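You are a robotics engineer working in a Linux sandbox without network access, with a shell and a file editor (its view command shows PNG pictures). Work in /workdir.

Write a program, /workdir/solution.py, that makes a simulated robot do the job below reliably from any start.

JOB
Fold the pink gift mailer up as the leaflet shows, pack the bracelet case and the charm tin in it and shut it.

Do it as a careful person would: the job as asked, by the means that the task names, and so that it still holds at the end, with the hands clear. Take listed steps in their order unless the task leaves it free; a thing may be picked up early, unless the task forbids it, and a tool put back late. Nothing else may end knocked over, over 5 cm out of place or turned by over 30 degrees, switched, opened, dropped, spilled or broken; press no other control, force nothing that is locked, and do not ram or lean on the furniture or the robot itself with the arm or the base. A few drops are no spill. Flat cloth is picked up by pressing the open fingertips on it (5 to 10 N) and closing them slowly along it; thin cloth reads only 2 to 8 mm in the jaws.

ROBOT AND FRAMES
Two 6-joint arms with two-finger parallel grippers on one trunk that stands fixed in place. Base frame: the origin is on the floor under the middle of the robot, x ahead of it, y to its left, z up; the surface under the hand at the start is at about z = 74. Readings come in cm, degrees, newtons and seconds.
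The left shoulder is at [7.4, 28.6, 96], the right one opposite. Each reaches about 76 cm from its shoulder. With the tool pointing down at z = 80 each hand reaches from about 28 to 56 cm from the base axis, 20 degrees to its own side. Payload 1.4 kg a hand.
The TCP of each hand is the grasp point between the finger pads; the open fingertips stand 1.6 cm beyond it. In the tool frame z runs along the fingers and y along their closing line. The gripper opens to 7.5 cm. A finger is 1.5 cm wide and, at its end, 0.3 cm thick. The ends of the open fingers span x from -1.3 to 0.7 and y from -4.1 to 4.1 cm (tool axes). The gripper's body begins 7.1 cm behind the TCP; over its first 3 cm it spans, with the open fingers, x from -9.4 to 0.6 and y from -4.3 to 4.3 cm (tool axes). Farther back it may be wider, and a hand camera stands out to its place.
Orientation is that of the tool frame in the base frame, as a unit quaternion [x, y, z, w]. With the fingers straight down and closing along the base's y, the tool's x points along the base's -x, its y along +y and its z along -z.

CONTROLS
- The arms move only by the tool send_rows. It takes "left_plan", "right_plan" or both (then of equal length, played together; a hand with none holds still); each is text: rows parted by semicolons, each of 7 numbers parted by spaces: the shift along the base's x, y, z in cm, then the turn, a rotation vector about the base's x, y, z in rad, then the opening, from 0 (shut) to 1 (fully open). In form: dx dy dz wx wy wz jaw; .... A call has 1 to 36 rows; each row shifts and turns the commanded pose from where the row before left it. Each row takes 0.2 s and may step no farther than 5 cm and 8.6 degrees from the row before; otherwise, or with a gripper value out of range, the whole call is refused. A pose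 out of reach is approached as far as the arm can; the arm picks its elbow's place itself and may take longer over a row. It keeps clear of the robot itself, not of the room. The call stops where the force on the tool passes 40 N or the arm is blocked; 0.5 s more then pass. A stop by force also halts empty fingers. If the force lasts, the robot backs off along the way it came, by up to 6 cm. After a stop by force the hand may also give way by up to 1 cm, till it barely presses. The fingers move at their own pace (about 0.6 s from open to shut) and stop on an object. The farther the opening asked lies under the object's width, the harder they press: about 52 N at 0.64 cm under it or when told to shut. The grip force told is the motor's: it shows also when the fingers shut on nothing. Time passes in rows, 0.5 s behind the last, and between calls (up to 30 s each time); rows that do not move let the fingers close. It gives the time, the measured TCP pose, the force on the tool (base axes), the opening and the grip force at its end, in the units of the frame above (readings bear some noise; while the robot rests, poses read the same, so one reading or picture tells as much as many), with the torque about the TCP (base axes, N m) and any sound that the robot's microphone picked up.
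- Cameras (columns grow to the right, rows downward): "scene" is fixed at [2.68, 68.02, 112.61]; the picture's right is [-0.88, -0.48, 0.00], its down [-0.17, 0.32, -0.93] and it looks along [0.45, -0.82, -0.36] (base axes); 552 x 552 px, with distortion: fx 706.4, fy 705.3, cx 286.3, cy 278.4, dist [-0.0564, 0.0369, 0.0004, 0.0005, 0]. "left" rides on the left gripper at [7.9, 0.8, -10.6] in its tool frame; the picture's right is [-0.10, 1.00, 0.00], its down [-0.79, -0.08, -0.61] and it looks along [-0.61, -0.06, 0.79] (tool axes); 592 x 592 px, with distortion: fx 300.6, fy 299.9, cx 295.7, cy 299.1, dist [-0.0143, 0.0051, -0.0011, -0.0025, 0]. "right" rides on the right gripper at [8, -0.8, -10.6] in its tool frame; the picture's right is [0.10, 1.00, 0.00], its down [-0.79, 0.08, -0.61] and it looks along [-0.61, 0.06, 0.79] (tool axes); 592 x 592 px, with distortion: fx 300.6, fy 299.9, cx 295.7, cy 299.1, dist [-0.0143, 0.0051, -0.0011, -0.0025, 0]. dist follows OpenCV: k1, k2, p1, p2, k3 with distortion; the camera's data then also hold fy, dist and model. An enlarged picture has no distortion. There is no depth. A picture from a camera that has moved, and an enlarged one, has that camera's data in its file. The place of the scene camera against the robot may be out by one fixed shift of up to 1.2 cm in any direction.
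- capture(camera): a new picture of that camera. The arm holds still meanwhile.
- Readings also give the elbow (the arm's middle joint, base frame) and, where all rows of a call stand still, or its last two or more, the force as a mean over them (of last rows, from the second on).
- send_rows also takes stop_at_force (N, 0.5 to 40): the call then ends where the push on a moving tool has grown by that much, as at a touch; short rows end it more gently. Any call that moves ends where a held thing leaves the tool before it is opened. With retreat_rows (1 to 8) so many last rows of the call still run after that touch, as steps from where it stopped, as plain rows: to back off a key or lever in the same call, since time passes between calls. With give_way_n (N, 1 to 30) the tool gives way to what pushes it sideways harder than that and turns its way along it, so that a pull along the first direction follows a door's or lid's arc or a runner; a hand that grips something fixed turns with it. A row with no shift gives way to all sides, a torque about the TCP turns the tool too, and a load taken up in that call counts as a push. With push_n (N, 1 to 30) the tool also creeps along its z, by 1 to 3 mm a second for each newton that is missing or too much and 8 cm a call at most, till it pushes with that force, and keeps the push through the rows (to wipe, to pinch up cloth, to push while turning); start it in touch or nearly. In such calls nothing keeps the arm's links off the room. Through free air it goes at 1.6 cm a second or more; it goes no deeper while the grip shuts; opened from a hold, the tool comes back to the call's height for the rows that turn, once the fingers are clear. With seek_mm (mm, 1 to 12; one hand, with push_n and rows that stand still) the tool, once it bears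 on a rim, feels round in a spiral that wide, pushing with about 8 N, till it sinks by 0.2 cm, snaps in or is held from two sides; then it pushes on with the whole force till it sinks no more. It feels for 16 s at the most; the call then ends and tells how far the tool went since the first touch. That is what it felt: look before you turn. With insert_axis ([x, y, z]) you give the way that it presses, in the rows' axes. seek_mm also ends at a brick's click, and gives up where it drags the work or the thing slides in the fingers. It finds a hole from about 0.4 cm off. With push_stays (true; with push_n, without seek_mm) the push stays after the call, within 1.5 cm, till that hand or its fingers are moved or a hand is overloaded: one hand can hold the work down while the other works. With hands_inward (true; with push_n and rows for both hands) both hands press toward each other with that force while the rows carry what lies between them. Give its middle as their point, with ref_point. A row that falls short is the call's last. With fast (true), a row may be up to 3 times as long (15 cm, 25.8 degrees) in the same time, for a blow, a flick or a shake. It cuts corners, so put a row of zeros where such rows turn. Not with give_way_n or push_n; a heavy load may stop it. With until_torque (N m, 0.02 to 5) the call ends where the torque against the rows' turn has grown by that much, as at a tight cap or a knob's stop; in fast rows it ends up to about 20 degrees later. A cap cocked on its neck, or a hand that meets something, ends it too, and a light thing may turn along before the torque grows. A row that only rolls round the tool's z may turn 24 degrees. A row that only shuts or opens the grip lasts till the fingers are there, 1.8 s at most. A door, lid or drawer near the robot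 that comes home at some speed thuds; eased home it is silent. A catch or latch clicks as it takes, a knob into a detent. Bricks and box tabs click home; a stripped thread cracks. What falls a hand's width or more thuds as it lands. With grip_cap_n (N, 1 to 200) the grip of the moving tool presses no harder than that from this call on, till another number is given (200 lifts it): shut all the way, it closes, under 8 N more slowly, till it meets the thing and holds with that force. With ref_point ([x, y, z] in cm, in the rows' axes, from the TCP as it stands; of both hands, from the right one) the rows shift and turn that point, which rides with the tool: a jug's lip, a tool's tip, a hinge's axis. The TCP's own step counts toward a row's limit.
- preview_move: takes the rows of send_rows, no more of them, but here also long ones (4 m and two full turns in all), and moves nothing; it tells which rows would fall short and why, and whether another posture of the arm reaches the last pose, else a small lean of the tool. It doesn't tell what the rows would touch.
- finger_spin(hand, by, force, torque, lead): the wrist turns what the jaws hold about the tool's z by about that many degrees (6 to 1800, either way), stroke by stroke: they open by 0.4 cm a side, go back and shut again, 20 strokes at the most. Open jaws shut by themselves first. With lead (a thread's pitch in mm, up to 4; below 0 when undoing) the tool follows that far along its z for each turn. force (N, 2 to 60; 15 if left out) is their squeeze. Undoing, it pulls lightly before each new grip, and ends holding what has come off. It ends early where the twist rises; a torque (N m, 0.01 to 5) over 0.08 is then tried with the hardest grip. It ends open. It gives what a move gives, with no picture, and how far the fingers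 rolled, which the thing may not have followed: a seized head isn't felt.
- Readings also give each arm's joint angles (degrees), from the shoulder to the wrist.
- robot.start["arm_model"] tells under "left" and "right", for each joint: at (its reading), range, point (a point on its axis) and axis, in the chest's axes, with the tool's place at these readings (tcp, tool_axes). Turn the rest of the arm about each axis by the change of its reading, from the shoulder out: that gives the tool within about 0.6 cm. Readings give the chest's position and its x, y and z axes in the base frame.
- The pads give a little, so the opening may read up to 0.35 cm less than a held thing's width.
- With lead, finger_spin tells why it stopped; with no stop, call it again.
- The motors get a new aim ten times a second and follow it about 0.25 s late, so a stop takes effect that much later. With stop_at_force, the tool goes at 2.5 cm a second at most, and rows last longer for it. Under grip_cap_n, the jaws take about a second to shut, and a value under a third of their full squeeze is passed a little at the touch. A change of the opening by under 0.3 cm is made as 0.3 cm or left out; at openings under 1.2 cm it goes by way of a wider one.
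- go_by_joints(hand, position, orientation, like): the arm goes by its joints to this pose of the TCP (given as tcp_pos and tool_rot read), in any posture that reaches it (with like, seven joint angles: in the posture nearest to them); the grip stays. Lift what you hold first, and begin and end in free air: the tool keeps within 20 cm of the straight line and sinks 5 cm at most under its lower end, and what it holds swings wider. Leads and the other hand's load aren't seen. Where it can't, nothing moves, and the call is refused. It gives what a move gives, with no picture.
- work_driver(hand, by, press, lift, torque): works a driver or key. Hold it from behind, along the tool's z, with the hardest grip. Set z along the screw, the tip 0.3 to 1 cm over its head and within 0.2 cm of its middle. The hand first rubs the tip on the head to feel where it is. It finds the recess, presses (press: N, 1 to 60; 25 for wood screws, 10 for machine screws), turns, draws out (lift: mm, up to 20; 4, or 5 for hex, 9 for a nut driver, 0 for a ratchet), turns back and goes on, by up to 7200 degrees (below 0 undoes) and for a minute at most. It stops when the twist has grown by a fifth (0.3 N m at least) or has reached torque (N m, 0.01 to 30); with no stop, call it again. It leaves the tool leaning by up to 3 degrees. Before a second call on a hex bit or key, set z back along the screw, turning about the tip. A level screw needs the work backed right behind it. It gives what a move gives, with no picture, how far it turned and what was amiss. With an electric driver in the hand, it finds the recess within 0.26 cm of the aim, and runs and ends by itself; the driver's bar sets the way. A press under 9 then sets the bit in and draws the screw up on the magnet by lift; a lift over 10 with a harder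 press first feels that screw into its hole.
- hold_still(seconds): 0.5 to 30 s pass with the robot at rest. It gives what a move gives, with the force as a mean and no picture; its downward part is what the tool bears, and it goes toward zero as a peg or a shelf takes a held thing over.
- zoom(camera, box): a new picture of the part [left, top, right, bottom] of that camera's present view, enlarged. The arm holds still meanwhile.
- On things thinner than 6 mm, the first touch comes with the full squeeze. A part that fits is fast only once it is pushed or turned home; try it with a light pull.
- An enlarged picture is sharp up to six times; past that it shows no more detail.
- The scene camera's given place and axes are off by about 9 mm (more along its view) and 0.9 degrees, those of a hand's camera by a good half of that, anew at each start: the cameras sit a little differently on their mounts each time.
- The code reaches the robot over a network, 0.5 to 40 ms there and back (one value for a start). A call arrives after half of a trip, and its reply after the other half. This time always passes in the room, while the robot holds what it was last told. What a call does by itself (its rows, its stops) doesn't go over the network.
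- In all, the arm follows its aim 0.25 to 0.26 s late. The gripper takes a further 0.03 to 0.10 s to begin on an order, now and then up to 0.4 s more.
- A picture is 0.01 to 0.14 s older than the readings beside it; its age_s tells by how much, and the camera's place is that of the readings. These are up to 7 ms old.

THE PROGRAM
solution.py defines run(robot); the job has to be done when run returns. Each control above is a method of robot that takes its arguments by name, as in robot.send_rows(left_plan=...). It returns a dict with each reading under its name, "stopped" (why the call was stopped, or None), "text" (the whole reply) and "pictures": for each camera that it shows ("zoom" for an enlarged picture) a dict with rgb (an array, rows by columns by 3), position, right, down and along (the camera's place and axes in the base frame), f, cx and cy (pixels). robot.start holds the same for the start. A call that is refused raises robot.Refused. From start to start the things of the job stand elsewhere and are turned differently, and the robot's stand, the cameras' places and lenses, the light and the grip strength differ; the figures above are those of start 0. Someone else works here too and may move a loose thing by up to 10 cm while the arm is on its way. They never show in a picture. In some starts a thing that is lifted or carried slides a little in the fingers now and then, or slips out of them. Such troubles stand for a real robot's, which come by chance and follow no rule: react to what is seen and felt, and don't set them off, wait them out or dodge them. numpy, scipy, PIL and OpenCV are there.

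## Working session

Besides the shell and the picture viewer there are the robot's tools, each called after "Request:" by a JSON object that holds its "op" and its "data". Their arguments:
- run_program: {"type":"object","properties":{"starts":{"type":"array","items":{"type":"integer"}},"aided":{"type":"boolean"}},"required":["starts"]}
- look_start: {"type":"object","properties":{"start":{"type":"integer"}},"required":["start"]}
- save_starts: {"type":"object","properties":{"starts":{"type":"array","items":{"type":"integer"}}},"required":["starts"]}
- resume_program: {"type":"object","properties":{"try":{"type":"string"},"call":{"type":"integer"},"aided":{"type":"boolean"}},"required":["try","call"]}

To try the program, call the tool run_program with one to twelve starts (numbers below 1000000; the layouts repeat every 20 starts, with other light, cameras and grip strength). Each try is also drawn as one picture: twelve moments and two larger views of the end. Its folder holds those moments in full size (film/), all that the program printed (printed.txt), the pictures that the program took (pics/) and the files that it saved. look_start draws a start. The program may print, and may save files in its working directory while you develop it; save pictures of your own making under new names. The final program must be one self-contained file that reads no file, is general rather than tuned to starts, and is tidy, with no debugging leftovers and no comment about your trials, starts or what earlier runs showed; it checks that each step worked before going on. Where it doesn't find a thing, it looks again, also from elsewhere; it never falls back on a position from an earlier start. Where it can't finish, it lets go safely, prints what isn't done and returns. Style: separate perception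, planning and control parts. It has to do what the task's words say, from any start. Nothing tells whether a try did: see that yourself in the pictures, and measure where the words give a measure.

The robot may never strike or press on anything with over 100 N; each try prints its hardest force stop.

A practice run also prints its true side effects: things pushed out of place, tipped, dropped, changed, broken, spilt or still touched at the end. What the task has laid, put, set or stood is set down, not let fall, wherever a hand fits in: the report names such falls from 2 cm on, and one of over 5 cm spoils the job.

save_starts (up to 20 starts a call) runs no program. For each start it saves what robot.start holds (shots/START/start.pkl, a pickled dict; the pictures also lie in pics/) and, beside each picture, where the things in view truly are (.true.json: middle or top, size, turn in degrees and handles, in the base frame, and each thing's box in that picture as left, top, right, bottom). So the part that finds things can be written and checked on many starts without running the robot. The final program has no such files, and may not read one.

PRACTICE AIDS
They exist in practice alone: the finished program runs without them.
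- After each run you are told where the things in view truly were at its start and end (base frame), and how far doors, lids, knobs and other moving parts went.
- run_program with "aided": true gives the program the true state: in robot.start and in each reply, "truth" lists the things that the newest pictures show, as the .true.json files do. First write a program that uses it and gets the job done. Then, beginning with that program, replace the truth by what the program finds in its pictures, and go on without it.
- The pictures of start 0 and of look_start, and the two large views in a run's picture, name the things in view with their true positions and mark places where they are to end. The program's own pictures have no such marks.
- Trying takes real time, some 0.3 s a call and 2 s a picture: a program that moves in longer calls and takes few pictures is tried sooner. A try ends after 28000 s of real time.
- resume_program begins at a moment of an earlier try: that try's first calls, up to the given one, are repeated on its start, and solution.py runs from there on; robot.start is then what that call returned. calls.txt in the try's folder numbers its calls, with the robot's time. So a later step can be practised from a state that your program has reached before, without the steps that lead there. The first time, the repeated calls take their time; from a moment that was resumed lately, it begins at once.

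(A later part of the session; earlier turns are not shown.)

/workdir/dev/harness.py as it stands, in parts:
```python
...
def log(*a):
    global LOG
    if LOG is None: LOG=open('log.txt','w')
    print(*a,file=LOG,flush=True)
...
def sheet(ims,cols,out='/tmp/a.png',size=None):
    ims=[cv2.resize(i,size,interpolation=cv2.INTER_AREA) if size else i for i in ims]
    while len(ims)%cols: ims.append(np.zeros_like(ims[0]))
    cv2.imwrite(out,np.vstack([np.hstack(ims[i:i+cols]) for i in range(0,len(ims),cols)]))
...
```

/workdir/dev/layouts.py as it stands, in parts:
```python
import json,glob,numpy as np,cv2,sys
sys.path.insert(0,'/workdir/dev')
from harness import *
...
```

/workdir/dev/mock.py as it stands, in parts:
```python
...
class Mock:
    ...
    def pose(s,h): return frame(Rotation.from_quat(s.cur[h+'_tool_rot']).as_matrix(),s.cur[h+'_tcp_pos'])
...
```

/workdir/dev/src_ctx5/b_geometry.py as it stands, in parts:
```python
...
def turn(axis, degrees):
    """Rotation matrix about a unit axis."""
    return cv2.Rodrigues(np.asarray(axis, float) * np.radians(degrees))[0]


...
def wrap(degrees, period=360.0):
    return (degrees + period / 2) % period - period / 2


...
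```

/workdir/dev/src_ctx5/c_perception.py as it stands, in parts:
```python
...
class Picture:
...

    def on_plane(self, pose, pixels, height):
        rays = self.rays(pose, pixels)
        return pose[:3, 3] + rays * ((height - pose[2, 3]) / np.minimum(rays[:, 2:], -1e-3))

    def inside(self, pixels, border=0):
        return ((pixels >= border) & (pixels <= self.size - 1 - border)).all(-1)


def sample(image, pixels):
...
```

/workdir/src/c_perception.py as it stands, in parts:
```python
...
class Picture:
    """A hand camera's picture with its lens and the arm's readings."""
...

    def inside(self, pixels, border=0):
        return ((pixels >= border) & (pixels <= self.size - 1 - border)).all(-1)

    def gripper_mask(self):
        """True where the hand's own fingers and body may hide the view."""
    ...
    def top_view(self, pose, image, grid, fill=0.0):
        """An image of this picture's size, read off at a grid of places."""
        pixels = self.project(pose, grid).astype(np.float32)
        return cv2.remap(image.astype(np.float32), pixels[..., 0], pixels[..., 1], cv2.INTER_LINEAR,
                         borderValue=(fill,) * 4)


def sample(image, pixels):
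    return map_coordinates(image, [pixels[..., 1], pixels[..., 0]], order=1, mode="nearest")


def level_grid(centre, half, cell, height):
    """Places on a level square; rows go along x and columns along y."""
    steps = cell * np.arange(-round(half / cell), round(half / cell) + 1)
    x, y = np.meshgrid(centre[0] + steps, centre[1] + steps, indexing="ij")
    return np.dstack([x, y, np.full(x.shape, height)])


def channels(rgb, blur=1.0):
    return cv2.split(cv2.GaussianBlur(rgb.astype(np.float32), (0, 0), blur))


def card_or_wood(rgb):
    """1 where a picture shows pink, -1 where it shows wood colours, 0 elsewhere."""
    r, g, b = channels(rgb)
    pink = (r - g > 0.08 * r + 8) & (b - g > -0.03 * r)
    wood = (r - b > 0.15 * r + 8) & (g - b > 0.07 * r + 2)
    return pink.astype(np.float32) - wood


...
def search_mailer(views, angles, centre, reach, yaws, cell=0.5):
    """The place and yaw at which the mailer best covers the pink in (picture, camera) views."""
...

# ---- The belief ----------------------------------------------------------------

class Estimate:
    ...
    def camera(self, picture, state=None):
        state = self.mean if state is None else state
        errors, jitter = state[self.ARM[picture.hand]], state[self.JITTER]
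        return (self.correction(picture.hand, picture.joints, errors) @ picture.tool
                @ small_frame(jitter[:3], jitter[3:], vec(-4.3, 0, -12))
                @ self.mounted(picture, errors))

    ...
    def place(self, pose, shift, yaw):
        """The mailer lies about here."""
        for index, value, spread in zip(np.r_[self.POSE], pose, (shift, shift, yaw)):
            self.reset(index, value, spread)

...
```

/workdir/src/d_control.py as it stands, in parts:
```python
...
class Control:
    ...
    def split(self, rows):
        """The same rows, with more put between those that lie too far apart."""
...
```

Request:
{"op": "run_program", "data": {"starts": [1,3,4,12,13,19], "aided": true}}

```text
start 1: the program ran to its end; ended at 38 s after 21 calls; force stops 0; side effects: none; picture: runs/049_start1/film.png
truly, at the start (base frame, cm): pink gift mailer middle [43.4, 15.3, 74.1], turned -151.0 degrees; bracelet case middle [40.1, -24.5, 74.9], turned -21.0 degrees; pink gift mailer inside top [43.5, 15.1, 74.3], turned -151.0 degrees; charm tin middle [55.4, 52.8, 74.8], turned -21.0 degrees; pink gift mailer inner wall middle [35.2, 30.0, 74.1], turned to -0.0 degrees (shut 90.0, open 0.0); pink gift mailer right lid wing middle [44.5, -8.0, 74.1], turned to 0.0 degrees (shut 90.0, open 0.0); pink gift mailer wall top middle [36.7, 27.2, 74.1], turned to -0.0 degrees (shut 90.0, open 0.0); pink gift mailer front wall middle [38.3, 24.5, 74.1], turned to -0.0 degrees (shut 90.0, open 0.0); pink gift mailer right front ear middle [28.4, 18.6, 74.1], turned to -0.0 degrees (shut 90.0, open 0.0)
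truly, at the end (base frame, cm): pink gift mailer middle [43.4, 15.3, 74.1], turned -151.0 degrees; bracelet case middle [40.1, -24.5, 74.9], turned -21.0 degrees; pink gift mailer inside top [43.5, 15.1, 74.3], turned -151.0 degrees; charm tin middle [55.4, 52.8, 74.8], turned -21.0 degrees; pink gift mailer inner wall middle [35.2, 30.0, 74.1], turned to -0.0 degrees (shut 90.0, open 0.0); pink gift mailer wall top middle [36.7, 27.2, 74.1], turned to -0.0 degrees (shut 90.0, open 0.0); pink gift mailer front wall middle [38.3, 24.5, 74.1], turned to -0.0 degrees (shut 90.0, open 0.0); pink gift mailer right front ear middle [28.4, 18.6, 74.1], turned to -0.0 degrees (shut 90.0, open 0.0); pink gift mailer left front ear middle [48.4, 29.8, 74.1], turned to -0.0 degrees (shut 90.0, open 0.0); pink gift mailer right side middle [33.4, 9.7, 74.1], turned to -0.0 degrees (shut 90.0, open 0.0); pink gift mailer left side middle [53.5, 20.9, 74.1], turned to -0.0 degrees (shut 90.0, open 0.0); pink gift mailer right lid wing middle [44.5, -8.0, 74.1], turned to 0.0 degrees (shut 90.0, open 0.0); pink gift mailer back wall middle [48.6, 6.1, 74.1], turned to -0.0 degrees (shut 90.0, open 0.0); pink gift mailer right back ear middle [38.4, 0.7, 74.1], turned to 0.0 degrees (shut 90.0, open 0.0); pink gift mailer left back ear middle [58.5, 11.9, 74.1], turned to 0.0 degrees (shut 90.0, open 0.0); pink gift mailer lid flap middle [58.1, -11.0, 74.1], turned to 0.0 degrees (shut 90.0, open 0.0)
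truly, parts that move: pink gift mailer inner wall turns from 90 (shut) to 0 (open) degrees: -0 at the start, -0 to -0 on the way, -0 at the end; pink gift mailer right lid wing turns from 90 (shut) to 0 (open) degrees: 0 at the start, 0 to 0 on the way, 0 at the end; pink gift mailer wall top turns from 90 (shut) to 0 (open) degrees: -0 at the start, -0 to -0 on the way, -0 at the end; pink gift mailer front wall turns from 90 (shut) to 0 (open) degrees: -0 at the start, -0 to -0 on the way, -0 at the end; pink gift mailer right front ear turns from 90 (shut) to 0 (open) degrees: -0 at the start, -0 to -0 on the way, -0 at the end; pink gift mailer left front ear turns from 90 (shut) to 0 (open) degrees: -0 at the start, -0 to -0 on the way, -0 at the end; pink gift mailer right side turns from 90 (shut) to 0 (open) degrees: -0 at the start, -0 to -0 on the way, -0 at the end; pink gift mailer left side turns from 90 (shut) to 0 (open) degrees: -0 at the start, -0 to -0 on the way, -0 at the end

start 3: the program ran to its end; ended at 39 s after 21 calls; force stops 0; side effects: none; picture: runs/049_start3/film.png
truly, at the start (base frame, cm): pink gift mailer middle [31.2, 3.2, 74.1], turned -170.0 degrees; bracelet case middle [27.3, -44.3, 74.9], turned -169.0 degrees; pink gift mailer inside top [31.2, 3.0, 74.3], turned -170.0 degrees; charm tin middle [39.5, 42.3, 74.8], turned -172.0 degrees; pink gift mailer front wall middle [29.3, 13.6, 74.1], turned to -0.0 degrees (shut 90.0, open 0.0); pink gift mailer wall top middle [28.7, 16.7, 74.1], turned to -0.0 degrees (shut 90.0, open 0.0); pink gift mailer inner wall middle [28.2, 19.8, 74.1], turned to -0.0 degrees (shut 90.0, open 0.0); pink gift mailer left front ear middle [40.7, 15.3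, 74.1], turned to -0.0 degrees (shut 90.0, open 0.0); pink gift mailer left side middle [42.5, 5.2, 74.1], turned to -0.0 degrees (shut 90.0, open 0.0); pink gift mailer right front ear middle [18.0, 11.3, 74.1], turned to -0.0 degrees (shut 90.0, open 0.0); pink gift mailer right side middle [19.8, 1.1, 74.1], turned to -0.0 degrees (shut 90.0, open 0.0); pink gift mailer back wall middle [33.0, -7.2, 74.1], turned to -0.0 degrees (shut 90.0, open 0.0); pink gift mailer left back ear middle [44.3, -4.9, 74.1], turned to 0.0 degrees (shut 90.0, open 0.0); pink gift mailer right back ear middle [21.7, -8.9, 74.1], turned to 0.0 degrees (shut 90.0, open 0.0); pink gift mailer lid flap middle [36.5, -26.4, 74.1], turned to 0.0 degrees (shut 90.0, open 0.0); pink gift mailer lid middle [34.8, -17.0, 74.1], turned to 0.0 degrees (shut 90.0, open 0.0)
truly, at the end (base frame, cm): pink gift mailer middle [31.2, 3.2, 74.1], turned -170.0 degrees; bracelet case middle [27.3, -44.3, 74.9], turned -169.0 degrees; pink gift mailer inside top [31.2, 3.0, 74.3], turned -170.0 degrees; charm tin middle [39.5, 42.3, 74.8], turned -172.0 degrees; pink gift mailer lid flap middle [36.5, -26.4, 74.1], turned to 0.0 degrees (shut 90.0, open 0.0); pink gift mailer inner wall middle [28.2, 19.8, 74.1], turned to -0.0 degrees (shut 90.0, open 0.0); pink gift mailer right lid wing middle [24.6, -19.2, 74.1], turned to 0.0 degrees (shut 90.0, open 0.0); pink gift mailer wall top middle [28.7, 16.7, 74.1], turned to -0.0 degrees (shut 90.0, open 0.0); pink gift mailer lid middle [34.8, -17.0, 74.1], turned to 0.0 degrees (shut 90.0, open 0.0); pink gift mailer front wall middle [29.3, 13.6, 74.1], turned to -0.0 degrees (shut 90.0, open 0.0); pink gift mailer left front ear middle [40.7,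 15.3, 74.1], turned to -0.0 degrees (shut 90.0, open 0.0); pink gift mailer left lid wing middle [45.1, -15.5, 74.1], turned to 0.0 degrees (shut 90.0, open 0.0); pink gift mailer right front ear middle [18.0, 11.3, 74.1], turned to -0.0 degrees (shut 90.0, open 0.0); pink gift mailer right back ear middle [21.7, -8.9, 74.1], turned to 0.0 degrees (shut 90.0, open 0.0); pink gift mailer back wall middle [33.0, -7.2, 74.1], turned to -0.0 degrees (shut 90.0, open 0.0); folding leaflet middle [60.1, 34.0, 87.3], turned 90.0 degrees
truly, parts that move: pink gift mailer front wall turns from 90 (shut) to 0 (open) degrees: -0 at the start, -0 to -0 on the way, -0 at the end; pink gift mailer wall top turns from 90 (shut) to 0 (open) degrees: -0 at the start, -0 to -0 on the way, -0 at the end; pink gift mailer inner wall turns from 90 (shut) to 0 (open) degrees: -0 at the start, -0 to -0 on the way, -0 at the end; pink gift mailer left front ear turns from 90 (shut) to 0 (open) degrees: -0 at the start, -0 to -0 on the way, -0 at the end; pink gift mailer left side turns from 90 (shut) to 0 (open) degrees: -0 at the start, -0 to -0 on the way, -0 at the end; pink gift mailer right front ear turns from 90 (shut) to 0 (open) degrees: -0 at the start, -0 to -0 on the way, -0 at the end; pink gift mailer right side turns from 90 (shut) to 0 (open) degrees: -0 at the start, -0 to -0 on the way, -0 at the end; pink gift mailer back wall turns from 90 (shut) to 0 (open) degrees: -0 at the start, -0 to -0 on the way, -0 at the end

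start 4: the program ran to its end; ended at 39 s after 21 calls; force stops 0; side effects: none; picture: runs/049_start4/film.png
truly, at the start (base frame, cm): pink gift mailer middle [45.8, 0.4, 74.1], turned 177.0 degrees; bracelet case middle [65.1, -44.0, 74.9], turned 55.0 degrees; pink gift mailer inside top [45.8, 0.2, 74.3], turned 177.0 degrees; charm tin middle [39.6, 29.4, 74.8], turned -91.0 degrees; pink gift mailer right front ear middle [34.8, 11.2, 74.2], turned to 0.0 degrees (shut 90.0, open 0.0); pink gift mailer right side middle [34.3, 1.0, 74.1], turned to 0.0 degrees (shut 90.0, open 0.0); pink gift mailer front wall middle [46.3, 10.9, 74.1], turned to -0.0 degrees (shut 90.0, open 0.0); pink gift mailer wall top middle [46.5, 14.1, 74.2], turned to -0.0 degrees (shut 90.0, open 0.0); pink gift mailer inner wall middle [46.6, 17.2, 74.2], turned to -0.0 degrees (shut 90.0, open 0.0); pink gift mailer right back ear middle [33.8, -9.3, 74.1], turned to 0.0 degrees (shut 90.0, open 0.0); pink gift mailer back wall middle [45.3, -10.1, 74.1], turned to -0.0 degrees (shut 90.0, open 0.0); pink gift mailer left front ear middle [57.8, 10.1, 74.2], turned to 0.0 degrees (shut 90.0, open 0.0); pink gift mailer left side middle [57.3, -0.2, 74.1], turned to 0.0 degrees (shut 90.0, open 0.0); pink gift mailer lid flap middle [44.3, -29.6, 74.1], turned to -0.0 degrees (shut 90.0, open 0.0); pink gift mailer right lid wing middle [34.4, -19.9, 74.1], turned to 0.0 degrees (shut 90.0, open 0.0); pink gift mailer left back ear middle [56.8, -10.4, 74.1], turned to 0.0 degrees (shut 90.0, open 0.0)
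truly, at the end (base frame, cm): pink gift mailer middle [45.8, 0.4, 74.1], turned 177.0 degrees; pink gift mailer inside top [45.8, 0.2, 74.3], turned 177.0 degrees; charm tin middle [39.6, 29.4, 74.8], turned -91.0 degrees; pink gift mailer right lid wing middle [34.4, -19.9, 74.1], turned to 0.0 degrees (shut 90.0, open 0.0); pink gift mailer lid flap middle [44.3, -29.6, 74.1], turned to -0.0 degrees (shut 90.0, open 0.0); pink gift mailer lid middle [44.8, -20.1, 74.1], turned to 0.0 degrees (shut 90.0, open 0.0); pink gift mailer right front ear middle [34.8, 11.2, 74.2], turned to 0.0 degrees (shut 90.0, open 0.0); pink gift mailer inner wall middle [46.6, 17.2, 74.2], turned to -0.0 degrees (shut 90.0, open 0.0); pink gift mailer right back ear middle [33.8, -9.3, 74.1], turned to 0.0 degrees (shut 90.0, open 0.0); pink gift mailer wall top middle [46.5, 14.1, 74.2], turned to -0.0 degrees (shut 90.0, open 0.0); pink gift mailer front wall middle [46.3, 10.9, 74.1], turned to -0.0 degrees (shut 90.0, open 0.0); pink gift mailer left lid wing middle [55.2, -20.9, 74.1], turned to 0.0 degrees (shut 90.0, open 0.0); pink gift mailer back wall middle [45.3, -10.1, 74.1], turned to -0.0 degrees (shut 90.0, open 0.0); pink gift mailer right side middle [34.3, 1.0, 74.1], turned to 0.0 degrees (shut 90.0, open 0.0); pink gift mailer left back ear middle [56.8, -10.4, 74.1], turned to 0.0 degrees (shut 90.0, open 0.0); pink gift mailer left front ear middle [57.8, 10.1, 74.2], turned to 0.0 degrees (shut 90.0, open 0.0)
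truly, parts that move: pink gift mailer right front ear turns from 90 (shut) to 0 (open) degrees: 0 at the start, 0 to 0 on the way, 0 at the end; pink gift mailer right side turns from 90 (shut) to 0 (open) degrees: 0 at the start, 0 to 0 on the way, 0 at the end; pink gift mailer front wall turns from 90 (shut) to 0 (open) degrees: -0 at the start, -0 to -0 on the way, -0 at the end; pink gift mailer wall top turns from 90 (shut) to 0 (open) degrees: -0 at the start, -0 to -0 on the way, -0 at the end; pink gift mailer inner wall turns from 90 (shut) to 0 (open) degrees: -0 at the start, -0 to -0 on the way, -0 at the end; pink gift mailer right back ear turns from 90 (shut) to 0 (open) degrees: 0 at the start, 0 to 0 on the way, 0 at the end; pink gift mailer back wall turns from 90 (shut) to 0 (open) degrees: -0 at the start, -0 to -0 on the way, -0 at the end; pink gift mailer left front ear turns from 90 (shut) to 0 (open) degrees: 0 at the start, 0 to 0 on the way, 0 at the end

start 12: the program ran to its end; ended at 39 s after 21 calls; force stops 0; side effects: none; picture: runs/049_start12/film.png
truly, at the start (base frame, cm): pink gift mailer middle [45.3, 4.5, 74.1], turned 160.0 degrees; bracelet case middle [61.5, -47.0, 74.9], turned 59.0 degrees; pink gift mailer inside top [45.2, 4.3, 74.3], turned 160.0 degrees; charm tin middle [42.8, 44.7, 74.8], turned 98.0 degrees; pink gift mailer right side middle [34.4, 8.4, 74.1], turned to -0.0 degrees (shut 90.0, open 0.0); pink gift mailer right front ear middle [37.9, 18.0, 74.1], turned to -0.0 degrees (shut 90.0, open 0.0); pink gift mailer right back ear middle [31.0, -1.3, 74.1], turned to 0.0 degrees (shut 90.0, open 0.0); pink gift mailer front wall middle [48.8, 14.4, 74.1], turned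 to -0.0 degrees (shut 90.0, open 0.0); pink gift mailer wall top middle [49.9, 17.4, 74.1], turned to -0.0 degrees (shut 90.0, open 0.0); pink gift mailer inner wall middle [50.9, 20.4, 74.1], turned to -0.0 degrees (shut 90.0, open 0.0); pink gift mailer back wall middle [41.8, -5.4, 74.1], turned to -0.0 degrees (shut 90.0, open 0.0); pink gift mailer lid flap middle [35.2, -23.8, 74.1], turned to 0.0 degrees (shut 90.0, open 0.0); pink gift mailer right lid wing middle [28.5, -11.7, 74.1], turned to 0.0 degrees (shut 90.0, open 0.0); pink gift mailer left side middle [56.1, 0.6, 74.1], turned to -0.0 degrees (shut 90.0, open 0.0); pink gift mailer left front ear middle [59.6, 10.3, 74.1], turned to -0.0 degrees (shut 90.0, open 0.0); pink gift mailer lid middle [38.4, -14.8, 74.1], turned to -0.0 degrees (shut 90.0, open 0.0)
truly, at the end (base frame, cm): pink gift mailer middle [45.3, 4.5, 74.1], turned 160.0 degrees; bracelet case middle [61.5, -47.0, 74.9], turned 59.0 degrees; pink gift mailer inside top [45.2, 4.3, 74.3], turned 160.0 degrees; charm tin middle [42.8, 44.7, 74.8], turned 98.0 degrees; pink gift mailer lid flap middle [35.2, -23.8, 74.1], turned to 0.0 degrees (shut 90.0, open 0.0); pink gift mailer right front ear middle [37.9, 18.0, 74.1], turned to -0.0 degrees (shut 90.0, open 0.0); pink gift mailer lid middle [38.4, -14.8, 74.1], turned to -0.0 degrees (shut 90.0, open 0.0); pink gift mailer right lid wing middle [28.5, -11.7, 74.1], turned to 0.0 degrees (shut 90.0, open 0.0); pink gift mailer left lid wing middle [48.1, -18.6, 74.1], turned to 0.0 degrees (shut 90.0, open 0.0); pink gift mailer inner wall middle [50.9, 20.4, 74.1], turned to -0.0 degrees (shut 90.0, open 0.0); pink gift mailer right side middle [34.4, 8.4, 74.1], turned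 to -0.0 degrees (shut 90.0, open 0.0); pink gift mailer wall top middle [49.9, 17.4, 74.1], turned to -0.0 degrees (shut 90.0, open 0.0); pink gift mailer front wall middle [48.8, 14.4, 74.1], turned to -0.0 degrees (shut 90.0, open 0.0); pink gift mailer back wall middle [41.8, -5.4, 74.1], turned to -0.0 degrees (shut 90.0, open 0.0); pink gift mailer right back ear middle [31.0, -1.3, 74.1], turned to 0.0 degrees (shut 90.0, open 0.0); pink gift mailer left back ear middle [52.7, -9.0, 74.1], turned to 0.0 degrees (shut 90.0, open 0.0)
truly, parts that move: pink gift mailer right side turns from 90 (shut) to 0 (open) degrees: -0 at the start, -0 to -0 on the way, -0 at the end; pink gift mailer right front ear turns from 90 (shut) to 0 (open) degrees: -0 at the start, -0 to -0 on the way, -0 at the end; pink gift mailer right back ear turns from 90 (shut) to 0 (open) degrees: 0 at the start, 0 to 0 on the way, 0 at the end; pink gift mailer front wall turns from 90 (shut) to 0 (open) degrees: -0 at the start, -0 to -0 on the way, -0 at the end; pink gift mailer wall top turns from 90 (shut) to 0 (open) degrees: -0 at the start, -0 to -0 on the way, -0 at the end; pink gift mailer inner wall turns from 90 (shut) to 0 (open) degrees: -0 at the start, -0 to -0 on the way, -0 at the end; pink gift mailer back wall turns from 90 (shut) to 0 (open) degrees: -0 at the start, -0 to -0 on the way, -0 at the end; pink gift mailer lid flap turns from 90 (shut) to 0 (open) degrees: 0 at the start, 0 to 0 on the way, 0 at the end

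start 13: the program ran to its end; ended at 40 s after 21 calls; force stops 0; side effects: none; picture: runs/049_start13/film.png
truly, at the start (base frame, cm): pink gift mailer middle [36.3, -1.9, 74.1], turned -170.0 degrees; bracelet case middle [45.0, -59.0, 74.9], turned -133.0 degrees; pink gift mailer inside top [36.3, -2.1, 74.3], turned -170.0 degrees; charm tin middle [22.8, 24.7, 74.8], turned 17.0 degrees; pink gift mailer right front ear middle [23.2, 6.1, 74.1], turned to -0.0 degrees (shut 90.0, open 0.0); pink gift mailer front wall middle [34.4, 8.5, 74.1], turned to -0.0 degrees (shut 90.0, open 0.0); pink gift mailer right side middle [25.0, -3.9, 74.1], turned to -0.0 degrees (shut 90.0, open 0.0); pink gift mailer wall top middle [33.9, 11.6, 74.1], turned to -0.0 degrees (shut 90.0, open 0.0); pink gift mailer inner wall middle [33.3, 14.7, 74.1], turned to -0.0 degrees (shut 90.0, open 0.0); pink gift mailer right back ear middle [26.8, -14.0, 74.1], turned to 0.0 degrees (shut 90.0, open 0.0); pink gift mailer left front ear middle [45.8, 10.3, 74.1], turned to -0.0 degrees (shut 90.0, open 0.0); pink gift mailer back wall middle [38.2, -12.3, 74.1], turned to -0.0 degrees (shut 90.0, open 0.0); pink gift mailer left side middle [47.6, 0.2, 74.1], turned to -0.0 degrees (shut 90.0, open 0.0); pink gift mailer left back ear middle [49.5, -9.9, 74.1], turned to 0.0 degrees (shut 90.0, open 0.0); pink gift mailer lid flap middle [41.7, -31.5, 74.1], turned to 0.0 degrees (shut 90.0, open 0.0); pink gift mailer right lid wing middle [29.8, -24.3, 74.1], turned to 0.0 degrees (shut 90.0, open 0.0)
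truly, at the end (base frame, cm): pink gift mailer middle [36.3, -1.9, 74.1], turned -170.0 degrees; bracelet case middle [45.0, -59.0, 74.9], turned -133.0 degrees; pink gift mailer inside top [36.3, -2.1, 74.3], turned -170.0 degrees; charm tin middle [22.8, 24.7, 74.8], turned 17.0 degrees; pink gift mailer right lid wing middle [29.8, -24.3, 74.1], turned to 0.0 degrees (shut 90.0, open 0.0); pink gift mailer lid flap middle [41.7, -31.5, 74.1], turned to 0.0 degrees (shut 90.0, open 0.0); pink gift mailer lid middle [40.0, -22.1, 74.1], turned to 0.0 degrees (shut 90.0, open 0.0); pink gift mailer inner wall middle [33.3, 14.7, 74.1], turned to -0.0 degrees (shut 90.0, open 0.0); pink gift mailer right back ear middle [26.8, -14.0, 74.1], turned to 0.0 degrees (shut 90.0, open 0.0); pink gift mailer wall top middle [33.9, 11.6, 74.1], turned to -0.0 degrees (shut 90.0, open 0.0); pink gift mailer back wall middle [38.2, -12.3, 74.1], turned to -0.0 degrees (shut 90.0, open 0.0); pink gift mailer left lid wing middle [50.3, -20.6, 74.1], turned to 0.0 degrees (shut 90.0, open 0.0); pink gift mailer front wall middle [34.4, 8.5, 74.1], turned to -0.0 degrees (shut 90.0, open 0.0); pink gift mailer right front ear middle [23.2, 6.1, 74.1], turned to -0.0 degrees (shut 90.0, open 0.0); pink gift mailer left front ear middle [45.8, 10.3, 74.1], turned to -0.0 degrees (shut 90.0, open 0.0); folding leaflet middle [60.1, 24.0, 87.3], turned 90.0 degrees
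truly, parts that move: pink gift mailer right front ear turns from 90 (shut) to 0 (open) degrees: -0 at the start, -0 to -0 on the way, -0 at the end; pink gift mailer front wall turns from 90 (shut) to 0 (open) degrees: -0 at the start, -0 to -0 on the way, -0 at the end; pink gift mailer right side turns from 90 (shut) to 0 (open) degrees: -0 at the start, -0 to -0 on the way, -0 at the end; pink gift mailer wall top turns from 90 (shut) to 0 (open) degrees: -0 at the start, -0 to -0 on the way, -0 at the end; pink gift mailer inner wall turns from 90 (shut) to 0 (open) degrees: -0 at the start, -0 to -0 on the way, -0 at the end; pink gift mailer right back ear turns from 90 (shut) to 0 (open) degrees: 0 at the start, 0 to 0 on the way, 0 at the end; pink gift mailer left front ear turns from 90 (shut) to 0 (open) degrees: -0 at the start, -0 to -0 on the way, -0 at the end; pink gift mailer back wall turns from 90 (shut) to 0 (open) degrees: -0 at the start, -0 to -0 on the way, -0 at the end

start 19: the program ran to its end; ended at 38 s after 21 calls; force stops 0; side effects: none; picture: runs/049_start19/film.png
truly, at the start (base frame, cm): pink gift mailer middle [47.6, 19.2, 74.1], turned -166.0 degrees; bracelet case middle [48.6, -23.4, 74.9], turned -150.0 degrees; pink gift mailer inside top [47.6, 19.1, 74.3], turned -166.0 degrees; charm tin middle [52.7, 47.3, 74.8], turned 142.0 degrees; pink gift mailer right front ear middle [33.9, 26.4, 74.1], turned to -0.0 degrees (shut 90.0, open 0.0); pink gift mailer right side middle [36.4, 16.4, 74.1], turned to -0.0 degrees (shut 90.0, open 0.0); pink gift mailer front wall middle [45.0, 29.4, 74.1], turned to -0.0 degrees (shut 90.0, open 0.0); pink gift mailer wall top middle [44.3, 32.5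, 74.1], turned to -0.0 degrees (shut 90.0, open 0.0); pink gift mailer inner wall middle [43.5, 35.6, 74.1], turned to -0.0 degrees (shut 90.0, open 0.0); pink gift mailer right back ear middle [38.9, 6.5, 74.1], turned to 0.0 degrees (shut 90.0, open 0.0); pink gift mailer back wall middle [50.1, 9.0, 74.1], turned to -0.0 degrees (shut 90.0, open 0.0); pink gift mailer left front ear middle [56.3, 31.9, 74.1], turned to -0.0 degrees (shut 90.0, open 0.0); pink gift mailer left side middle [58.8, 22.0, 74.1], turned to -0.0 degrees (shut 90.0, open 0.0); pink gift mailer right lid wing middle [42.5, -3.5, 74.1], turned to 0.0 degrees (shut 90.0, open 0.0); pink gift mailer left back ear middle [61.2, 12.0, 74.1], turned to 0.0 degrees (shut 90.0, open 0.0); pink gift mailer lid middle [52.5, -0.7, 74.1], turned to 0.0 degrees (shut 90.0, open 0.0)
truly, at the end (base frame, cm): pink gift mailer middle [47.6, 19.2, 74.1], turned -166.0 degrees; bracelet case middle [48.6, -23.4, 74.9], turned -150.0 degrees; pink gift mailer inside top [47.6, 19.1, 74.3], turned -166.0 degrees; charm tin middle [52.7, 47.3, 74.8], turned 142.0 degrees; pink gift mailer right front ear middle [33.9, 26.4, 74.1], turned to -0.0 degrees (shut 90.0, open 0.0); pink gift mailer inner wall middle [43.5, 35.6, 74.1], turned to -0.0 degrees (shut 90.0, open 0.0); pink gift mailer wall top middle [44.3, 32.5, 74.1], turned to -0.0 degrees (shut 90.0, open 0.0); pink gift mailer front wall middle [45.0, 29.4, 74.1], turned to -0.0 degrees (shut 90.0, open 0.0); pink gift mailer right side middle [36.4, 16.4, 74.1], turned to -0.0 degrees (shut 90.0, open 0.0); pink gift mailer left front ear middle [56.3, 31.9, 74.1], turned to -0.0 degrees (shut 90.0, open 0.0); pink gift mailer right back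 ear middle [38.9, 6.5, 74.1], turned to 0.0 degrees (shut 90.0, open 0.0); pink gift mailer left side middle [58.8, 22.0, 74.1], turned to -0.0 degrees (shut 90.0, open 0.0); pink gift mailer back wall middle [50.1, 9.0, 74.1], turned to -0.0 degrees (shut 90.0, open 0.0); pink gift mailer right lid wing middle [42.5, -3.5, 74.1], turned to 0.0 degrees (shut 90.0, open 0.0); pink gift mailer lid flap middle [54.8, -10.0, 74.1], turned to 0.0 degrees (shut 90.0, open 0.0)
truly, parts that move: pink gift mailer right front ear turns from 90 (shut) to 0 (open) degrees: -0 at the start, -0 to -0 on the way, -0 at the end; pink gift mailer right side turns from 90 (shut) to 0 (open) degrees: -0 at the start, -0 to -0 on the way, -0 at the end; pink gift mailer front wall turns from 90 (shut) to 0 (open) degrees: -0 at the start, -0 to -0 on the way, -0 at the end; pink gift mailer wall top turns from 90 (shut) to 0 (open) degrees: -0 at the start, -0 to -0 on the way, -0 at the end; pink gift mailer inner wall turns from 90 (shut) to 0 (open) degrees: -0 at the start, -0 to -0 on the way, -0 at the end; pink gift mailer right back ear turns from 90 (shut) to 0 (open) degrees: 0 at the start, 0 to 0 on the way, 0 at the end; pink gift mailer back wall turns from 90 (shut) to 0 (open) degrees: -0 at the start, -0 to -0 on the way, -0 at the end; pink gift mailer left front ear turns from 90 (shut) to 0 (open) degrees: -0 at the start, -0 to -0 on the way, -0 at the end
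```

```bash
cd /workdir; cat > /tmp/t.py <<'E'
import sys; sys.path.insert(0,'/workdir/dev')
from layouts import *
ims=[]; OUT={}
for i in (1,3,4,12,13,19):
    e,P,T=pickle.load(open(f'runs/049_start{i}/survey.pkl','rb'))
    b=search_mailer([(p,e.camera(p)) for p in P],e.angles,(40,4),24,range(-45,46,3))
    e.place(b[1:],3,4); f=[e.see(P[k]) for k in (2,6,3,7,1,5,0,4)]
    t=T['pink gift mailer']; tr=np.r_[t['centre'][:2],wrap(t['yaw'],180)]
    print(i,open(f'runs/049_start{i}/log.txt').read().split()[1::2],round(b[0]),(b[1:]-tr).round(1),(e.mean[e.POSE]-tr).round(1),f)
    e.mean[e.JITTER]=0; OUT[i]=(e,P,T)
    G=level_grid((42,0),68,0.25,TABLE)[140:-120]; acc=[]
    for p in P:
        cam=e.camera(p); ok=p.top_view(cam,~p.gripper_mask(),G)>0.99; v=p.top_view(cam,p.rgb,G); w=ok/np.linalg.norm(G-cam[:3,3],axis=2)
        acc.append((w,v))
    W=np.array([a[0] for a in acc]); V=np.array([a[1] for a in acc]); k=W.argmax(0); im=np.take_along_axis(V,k[None,...,None],0)[0]*(W.max(0)>0)[...,None]
    im=im[::-1,::-1,::-1].astype(np.uint8).copy(); cv2.putText(im,str(i),(5,20),0,0.6,(0,255,255),2); ims.append(im)
pickle.dump(OUT,open('/tmp/surveys.pkl','wb'))
sheet(ims,2)
E
python3 /tmp/t.py
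```

```text
1 ['True', 'True'] 2378 [-2.9 -1.8  4. ] [0.4 1.1 1.2] [(271, 275), (199, 213), (234, 236), (204, 237), (285, 288), (144, 161), (47, 49), (5, 7)]
3 ['True', 'False'] 2579 [-0.2 -0.7 -1. ] [ 0.5 -0.   0.4] [(171, 175), (176, 177), (308, 313), (250, 253), (194, 199), (224, 226), (43, 43), (70, 70)]
4 ['True', 'True'] 2848 [-0.3 -0.9 -3. ] [-0.3  0.3  0.6] [(313, 313), (263, 266), (171, 181), (206, 210), (173, 192), (265, 273), (59, 59), (88, 90)]
12 ['True', 'True'] 2779 [-0.3 -1.   2. ] [-1.5 -0.1  0.6] [(266, 268), (230, 233), (251, 260), (176, 178), (158, 181), (110, 146), (64, 64), (77, 86)]
13 ['True', 'True'] 2828 [-1.3  0.4  2. ] [-0.6 -0.   0.4] [(172, 173), (163, 164), (248, 256), (223, 227), (50, 50), (171, 177), (40, 44), (83, 84)]
19 ['True', 'True'] 2545 [-0.6 -1.2 -2. ] [0.6 0.  0.1] [(233, 236), (225, 227), (222, 227), (138, 140), (271, 284), (147, 148), (52, 52), (0, 0)]
```

View /tmp/a.png

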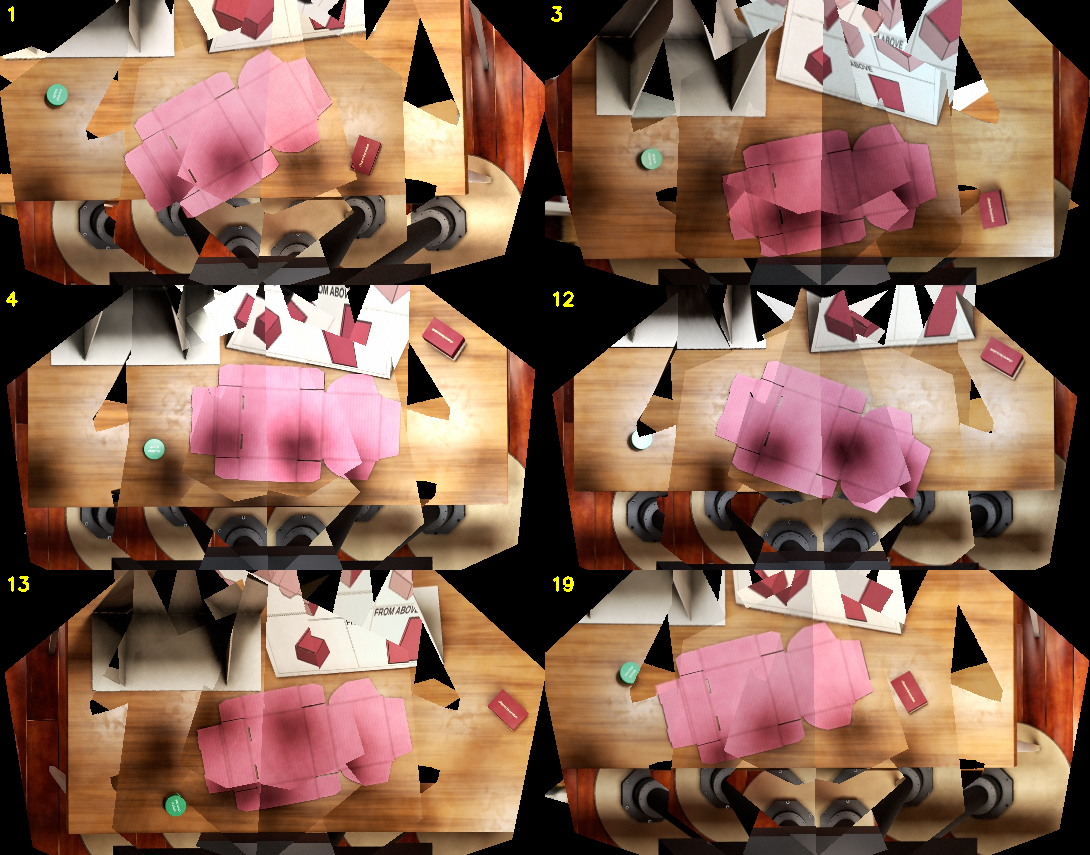

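```bash
cd /workdir; cat > /tmp/t.py <<'E'
import sys; sys.path.insert(0,'/workdir/dev')
from layouts import *
st=pickle.load(open('shots/3/start.pkl','rb')); p=Picture(st['pictures']['scene'],0,0,0,0)
def on(px,axis,val):
    u=(vec(*px)*p.size[0]/520-p.centre)/p.focal; r=p.pose[:3,:3]@np.r_[u,1]; o=p.pose[:3,3]; return o+r*(val-o[axis])/r[axis]
print('top corner A',on((77,133),1,13),'base corner',on((124,312),2,74),'strut foot',on((95,337),2,74.3)); y=on((95,337),2,74.3)[1]; print('strut top',on((33,192),1,y))
print('leaflet bottom far',on((208,221),2,74),'near',on((80,294),2,74)); y=on((208,221),2,74)[1]; print('top',on((137,88),2,100.5))
E
python3 /tmp/t.py
```

```text
top corner A [ 57.96  13.   100.54] base corner [54.64 10.93 74.  ] strut foot [55.42 19.58 74.3 ]
strut top [61.51 19.58 94.21]
leaflet bottom far [ 53.24 -34.8   74.  ] near [63.85  5.72 74.  ]
top [ 70.02 -43.26 100.5 ]
```

```bash
cd /workdir; python3 - <<'E'
s=open('src/c_perception.py').read()
s=s.replace('''    def inside(self, pixels''','''    def on_plane(self, pose, pixels, height):
        """Where the rays through pixels meet a level plane."""
        lens = np.array([[self.focal[0], 0, self.centre[0]], [0, self.focal[1], self.centre[1]], [0, 0, 1]])
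        flat = cv2.undistortPoints(np.array(pixels, float).reshape(-1, 1, 2), lens, self.dist)[:, 0]
        rays = np.c_[flat, np.ones(len(flat))] @ pose[:3, :3].T
        return pose[:3, 3] + rays * ((height - pose[2, 3]) / np.minimum(rays[:, 2:], -1e-3))

    def inside(self, pixels''')
new='''# ---- The table and the loose things ----------------------------------------------

class Room:
    """How far the table is free: from its near edge to the stands behind."""

    CELL = 0.25

    def __init__(self, views, mailer):
        grid = level_grid((42, 0), 44, self.CELL, TABLE)
        self.x, self.y = grid[:, 0, 0], grid[0, :, 1]
        seen, table, steps = [], [], []
        for picture, camera in views:
            r, g, b = channels(picture.rgb)
            green = cv2.dilate((g > r + 12).astype(np.uint8), np.ones((21, 21))) > 0
            clear = picture.top_view(camera, ~(picture.gripper_mask() | green), grid) > 0.99
            colours = np.log(picture.top_view(camera, picture.rgb, grid) + 20)
            step = np.linalg.norm(np.roll(colours, 1, 0) - np.roll(colours, -2, 0), axis=2)
            plain = picture.top_view(camera, card_or_wood(picture.rgb), grid)
            seen.append(clear)
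            table.append(clear & (np.abs(plain) > 0.5))
            steps.append(np.minimum(step, 0.4) * clear)
        count = np.sum(seen, 0)
        blocked = (count > 0) & ~np.any(table, 0) & (self.x > mailer[0])[:, None]
        blocked = cv2.morphologyEx(blocked.astype(np.uint8), cv2.MORPH_OPEN, np.ones((3, 5)))
        self.stands = np.where(blocked.any(0), self.x[blocked.argmax(0)], self.x[-1])
        lines = np.sum(steps, 0) / np.maximum(count, 1)
        self.edge = self.find_edge(lines, count > 0, mailer)

    def find_edge(self, lines, seen, mailer):
        """The farthest long straight line between the robot and the mailer's middle."""
        rows, columns = np.arange(len(self.x))[:, None], np.arange(len(self.y))
        strength = np.zeros(len(self.x))
        for slope in np.arange(-0.15, 0.151, 0.005):
            along = np.clip(rows + np.round(slope * self.y / self.CELL).astype(int), 0, len(self.x) - 1)
            strength = np.maximum(strength, (lines[along, columns] ** 0.5).sum(1) / np.maximum(seen[along, columns].sum(1), 150))
        strength[(self.x > mailer[0] - 8) | (self.x < 10)] = 0
        self.strength = strength
        return self.x[strength > 0.9 * strength.max()].max()

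    def depth(self, y_from, y_to):
        """The nearest x that a stand reaches within a stretch of y."""
        return self.stands[(self.y >= y_from) & (self.y <= y_to)].min()


class Thing:
    """A flat thing that is known by its outline and by the colour of its upper part."""

    def __init__(self, name, hand, outline, coloured, tint, levels):
        self.name, self.hand, self.outline, self.tint, self.levels = name, hand, np.array(outline), tint, levels
        self.coloured, self.height = coloured, coloured[1]
        self.radius = np.linalg.norm(self.outline, axis=1).max()

    def shadow(self, place, yaw, eye):
        """The coloured part's outline as seen from an eye, on the plane through its middle."""
        middle, flat = TABLE + np.mean(self.coloured), self.outline @ turn(EZ, yaw)[:2, :2].T + place
        rings = [eye[:2] + (flat - eye[:2]) * (eye[2] - middle) / (eye[2] - TABLE - z) for z in self.coloured]
        return cv2.convexHull(np.vstack(rings).astype(np.float32))

    def find(self, picture, camera):
        """The best sighting in a picture: how well it fits (0 to 1), its place and its yaw."""
        tint, plain = self.tint(*channels(picture.rgb, 0.8)), card_or_wood(picture.rgb) != 0
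        hidden, best = picture.gripper_mask(), (0.0, None, 0.0)
        for level in self.levels:
            mask = cv2.morphologyEx((tint > level).astype(np.uint8), cv2.MORPH_CLOSE, np.ones((3, 3)))
            mask = cv2.morphologyEx(mask, cv2.MORPH_OPEN, np.ones((5, 5)))
            for contour in cv2.findContours(mask, cv2.RETR_EXTERNAL, cv2.CHAIN_APPROX_NONE)[0]:
                if len(contour) < 50:
                    continue
                blob = picture.on_plane(camera, contour, TABLE + np.mean(self.coloured))[:, :2].astype(np.float32)
                hull = cv2.convexHull(blob)
                place, (length, width), yaw = cv2.minAreaRect(hull)
                if not 1.4 * self.radius < max(length, width) < 3 * self.radius or np.linalg.norm(place) > 90:
                    continue
                yaw = wrap(yaw + 90 * (width > length), 180)
                shadow = self.shadow(place, yaw, camera[:3, 3])
                shared = cv2.intersectConvexConvex(hull, shadow)[0] * cv2.contourArea(blob) / cv2.contourArea(hull)
                around = 1.45 * contour[:, 0] - 0.45 * contour[:, 0].mean(0)
                on_table = sample((plain | hidden).astype(np.float32), around).mean()
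                fit = shared / (cv2.contourArea(hull) + cv2.contourArea(shadow) - shared) * min(on_table / 0.7, 1)
                if fit > best[0]:
                    best = (fit, vec(*place), yaw)
        return best


CASE = Thing("bracelet case", "right", [(4.2, 2.7), (-4.2, 2.7), (-4.2, -2.7), (4.2, -2.7)], (0.4, 1.8),
             lambda r, g, b: (r - g) / (r + 10) * (b - g > -0.06 * r), np.arange(0.2, 0.75, 0.06))
TIN = Thing("charm tin", "left", [(2.5 * cos(a), 2.5 * sin(a)) for a in range(0, 360, 15)], (0.9, 1.7),
            lambda r, g, b: (g - r) / (g + 10), (0.0, 0.06, 0.15, 0.3))


# ---- The belief'''
s=s.replace('# ---- The belief',new)
open('src/c_perception.py','w').write(s)
E
cat > /tmp/t.py <<'E'
import sys; sys.path.insert(0,'/workdir/dev')
from layouts import *
O=pickle.load(open('/tmp/surveys.pkl','rb'))
for i,(e,P,T) in O.items():
    V=[(p,e.camera(p)) for p in P]; t0=time.time(); R=Room(V,e.mean[e.POSE]); 
    st=R.strength; pk=[(R.x[k],round(st[k],2)) for k in np.argsort(-st) if st[k]==st[max(k-6,0):k+7].max()][:3]
    print(i,'E',R.edge,np.array(pk).ravel(),'S',np.array([R.depth(y-3,y+3) for y in range(-36,37,6)]).round(0),'%.1f'%(time.time()-t0))
    for th in (CASE,TIN):
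        t=T[th.name]; s=''
        for p,cam in V:
            f,pl,y=th.find(p,cam)
            if f>0.5: s+=' %.2f%s%s'%(f,(pl-t['centre'][:2]).round(1),' %.0f'%wrap(y-t['yaw'],180) if th is CASE else '')
        print('   ',th.name,s)
E
python3 /tmp/t.py
```

```text
1 E 30.75 [30.75  0.53 12.75  0.51 14.75  0.48] S [86. 86. 72. 72. 71. 70. 69. 68. 68. 68. 66. 66. 66.] 0.3
    bracelet case  0.72[1.1 1.1] 1 0.71[0.7 1.3] 1 0.87[1.1 1.2] 1 0.85[1.  1.1] 1 0.57[1.1 1.2] 1
    charm tin  0.94[0.1 1.3] 0.69[0.2 1.2]
3 E 16.0 [15.5   0.63 22.5   0.42 20.75  0.42] S [53. 49. 50. 60. 54. 56. 57. 58. 52. 52. 52. 52. 51.] 0.3
    bracelet case  0.50[ 4.3 64.5] 2 0.72[37.1 39.1] -32 0.86[0.7 0.1] 0 0.65[35.5 48.8] 49 0.58[29.7 23.7] -27
    charm tin  0.94[0.6 0.1]
4 E 25.0 [24.75  0.61 12.25  0.55 14.5   0.53] S [64. 57. 57. 58. 60. 61. 62. 63. 61. 61. 60. 60. 60.] 0.3
    bracelet case  0.50[-38.2  54.1] 36 0.56[ 4.2 39. ] 64 0.58[-0.  -0.1] -0 0.83[0.7 0.6] 1 0.58[-29.1  24.4] 31 0.67[-0.6 24.3] -68
    charm tin  0.91[-0.5  0.2] 0.96[-0.5  0.3] 0.74[-0.1 -0.1] 0.60[-0.7 -0.8] 0.60[10.   8.2] 0.91[-0.7  0.2]
12 E 28.5 [10.75  0.57 28.25  0.53 13.25  0.5 ] S [66. 66. 65. 64. 64. 64. 64. 71. 64. 64. 64. 64. 64.] 0.4
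    bracelet case  0.66[-3.2 73.6] 53 0.70[-1.3 -0.5] -1 0.52[-31.6  49.9] 9 0.87[-0.4  0.4] 0 0.70[-29.1  26. ] -60 0.58[-23.4  39.2] 22 0.64[-31.2  46.9] 16
    charm tin  0.94[-1.5 -0.1] 0.54[ 13.8 -71.9] 0.61[ 43.9 -51.4] 0.67[  7.9 -10.8] 0.61[-17.7 -50.7] 0.63[ 39.2 -32.3]
13 E 14.75 [14.25  0.63 12.    0.5  19.    0.44] S [56. 56. 55. 55. 55. 54. 55. 50. 50. 50. 50. 50. 50.] 0.5
    bracelet case  0.52[-16.8  36.3] 45 0.89[-0.3  0.1] -0 0.59[-12.   40.2] -48 0.64[-5.3 53.8] 70 0.61[-20.5  59.7] 51
    charm tin  0.93[-0.8 -0.1] 0.84[-0.7 -0.2] 0.90[-0.7  0.1]
19 E 30.75 [30.5   0.62 13.75  0.56 16.    0.51] S [86. 86. 67. 65. 66. 67. 68. 69. 70. 71. 66. 66. 66.] 0.5
    bracelet case  0.69[-13.3  48.4] 73 0.71[24.3  9.3] -59 0.66[ 0.6 -0.4] 0 0.52[0.7 0.2] 0 0.88[0.7 0.2] 0 0.81[0.8 0.1] 0 0.52[0.8 0.1] -1
    charm tin  0.92[0.8 0.1] 0.88[ 0.4 -0.1]
```

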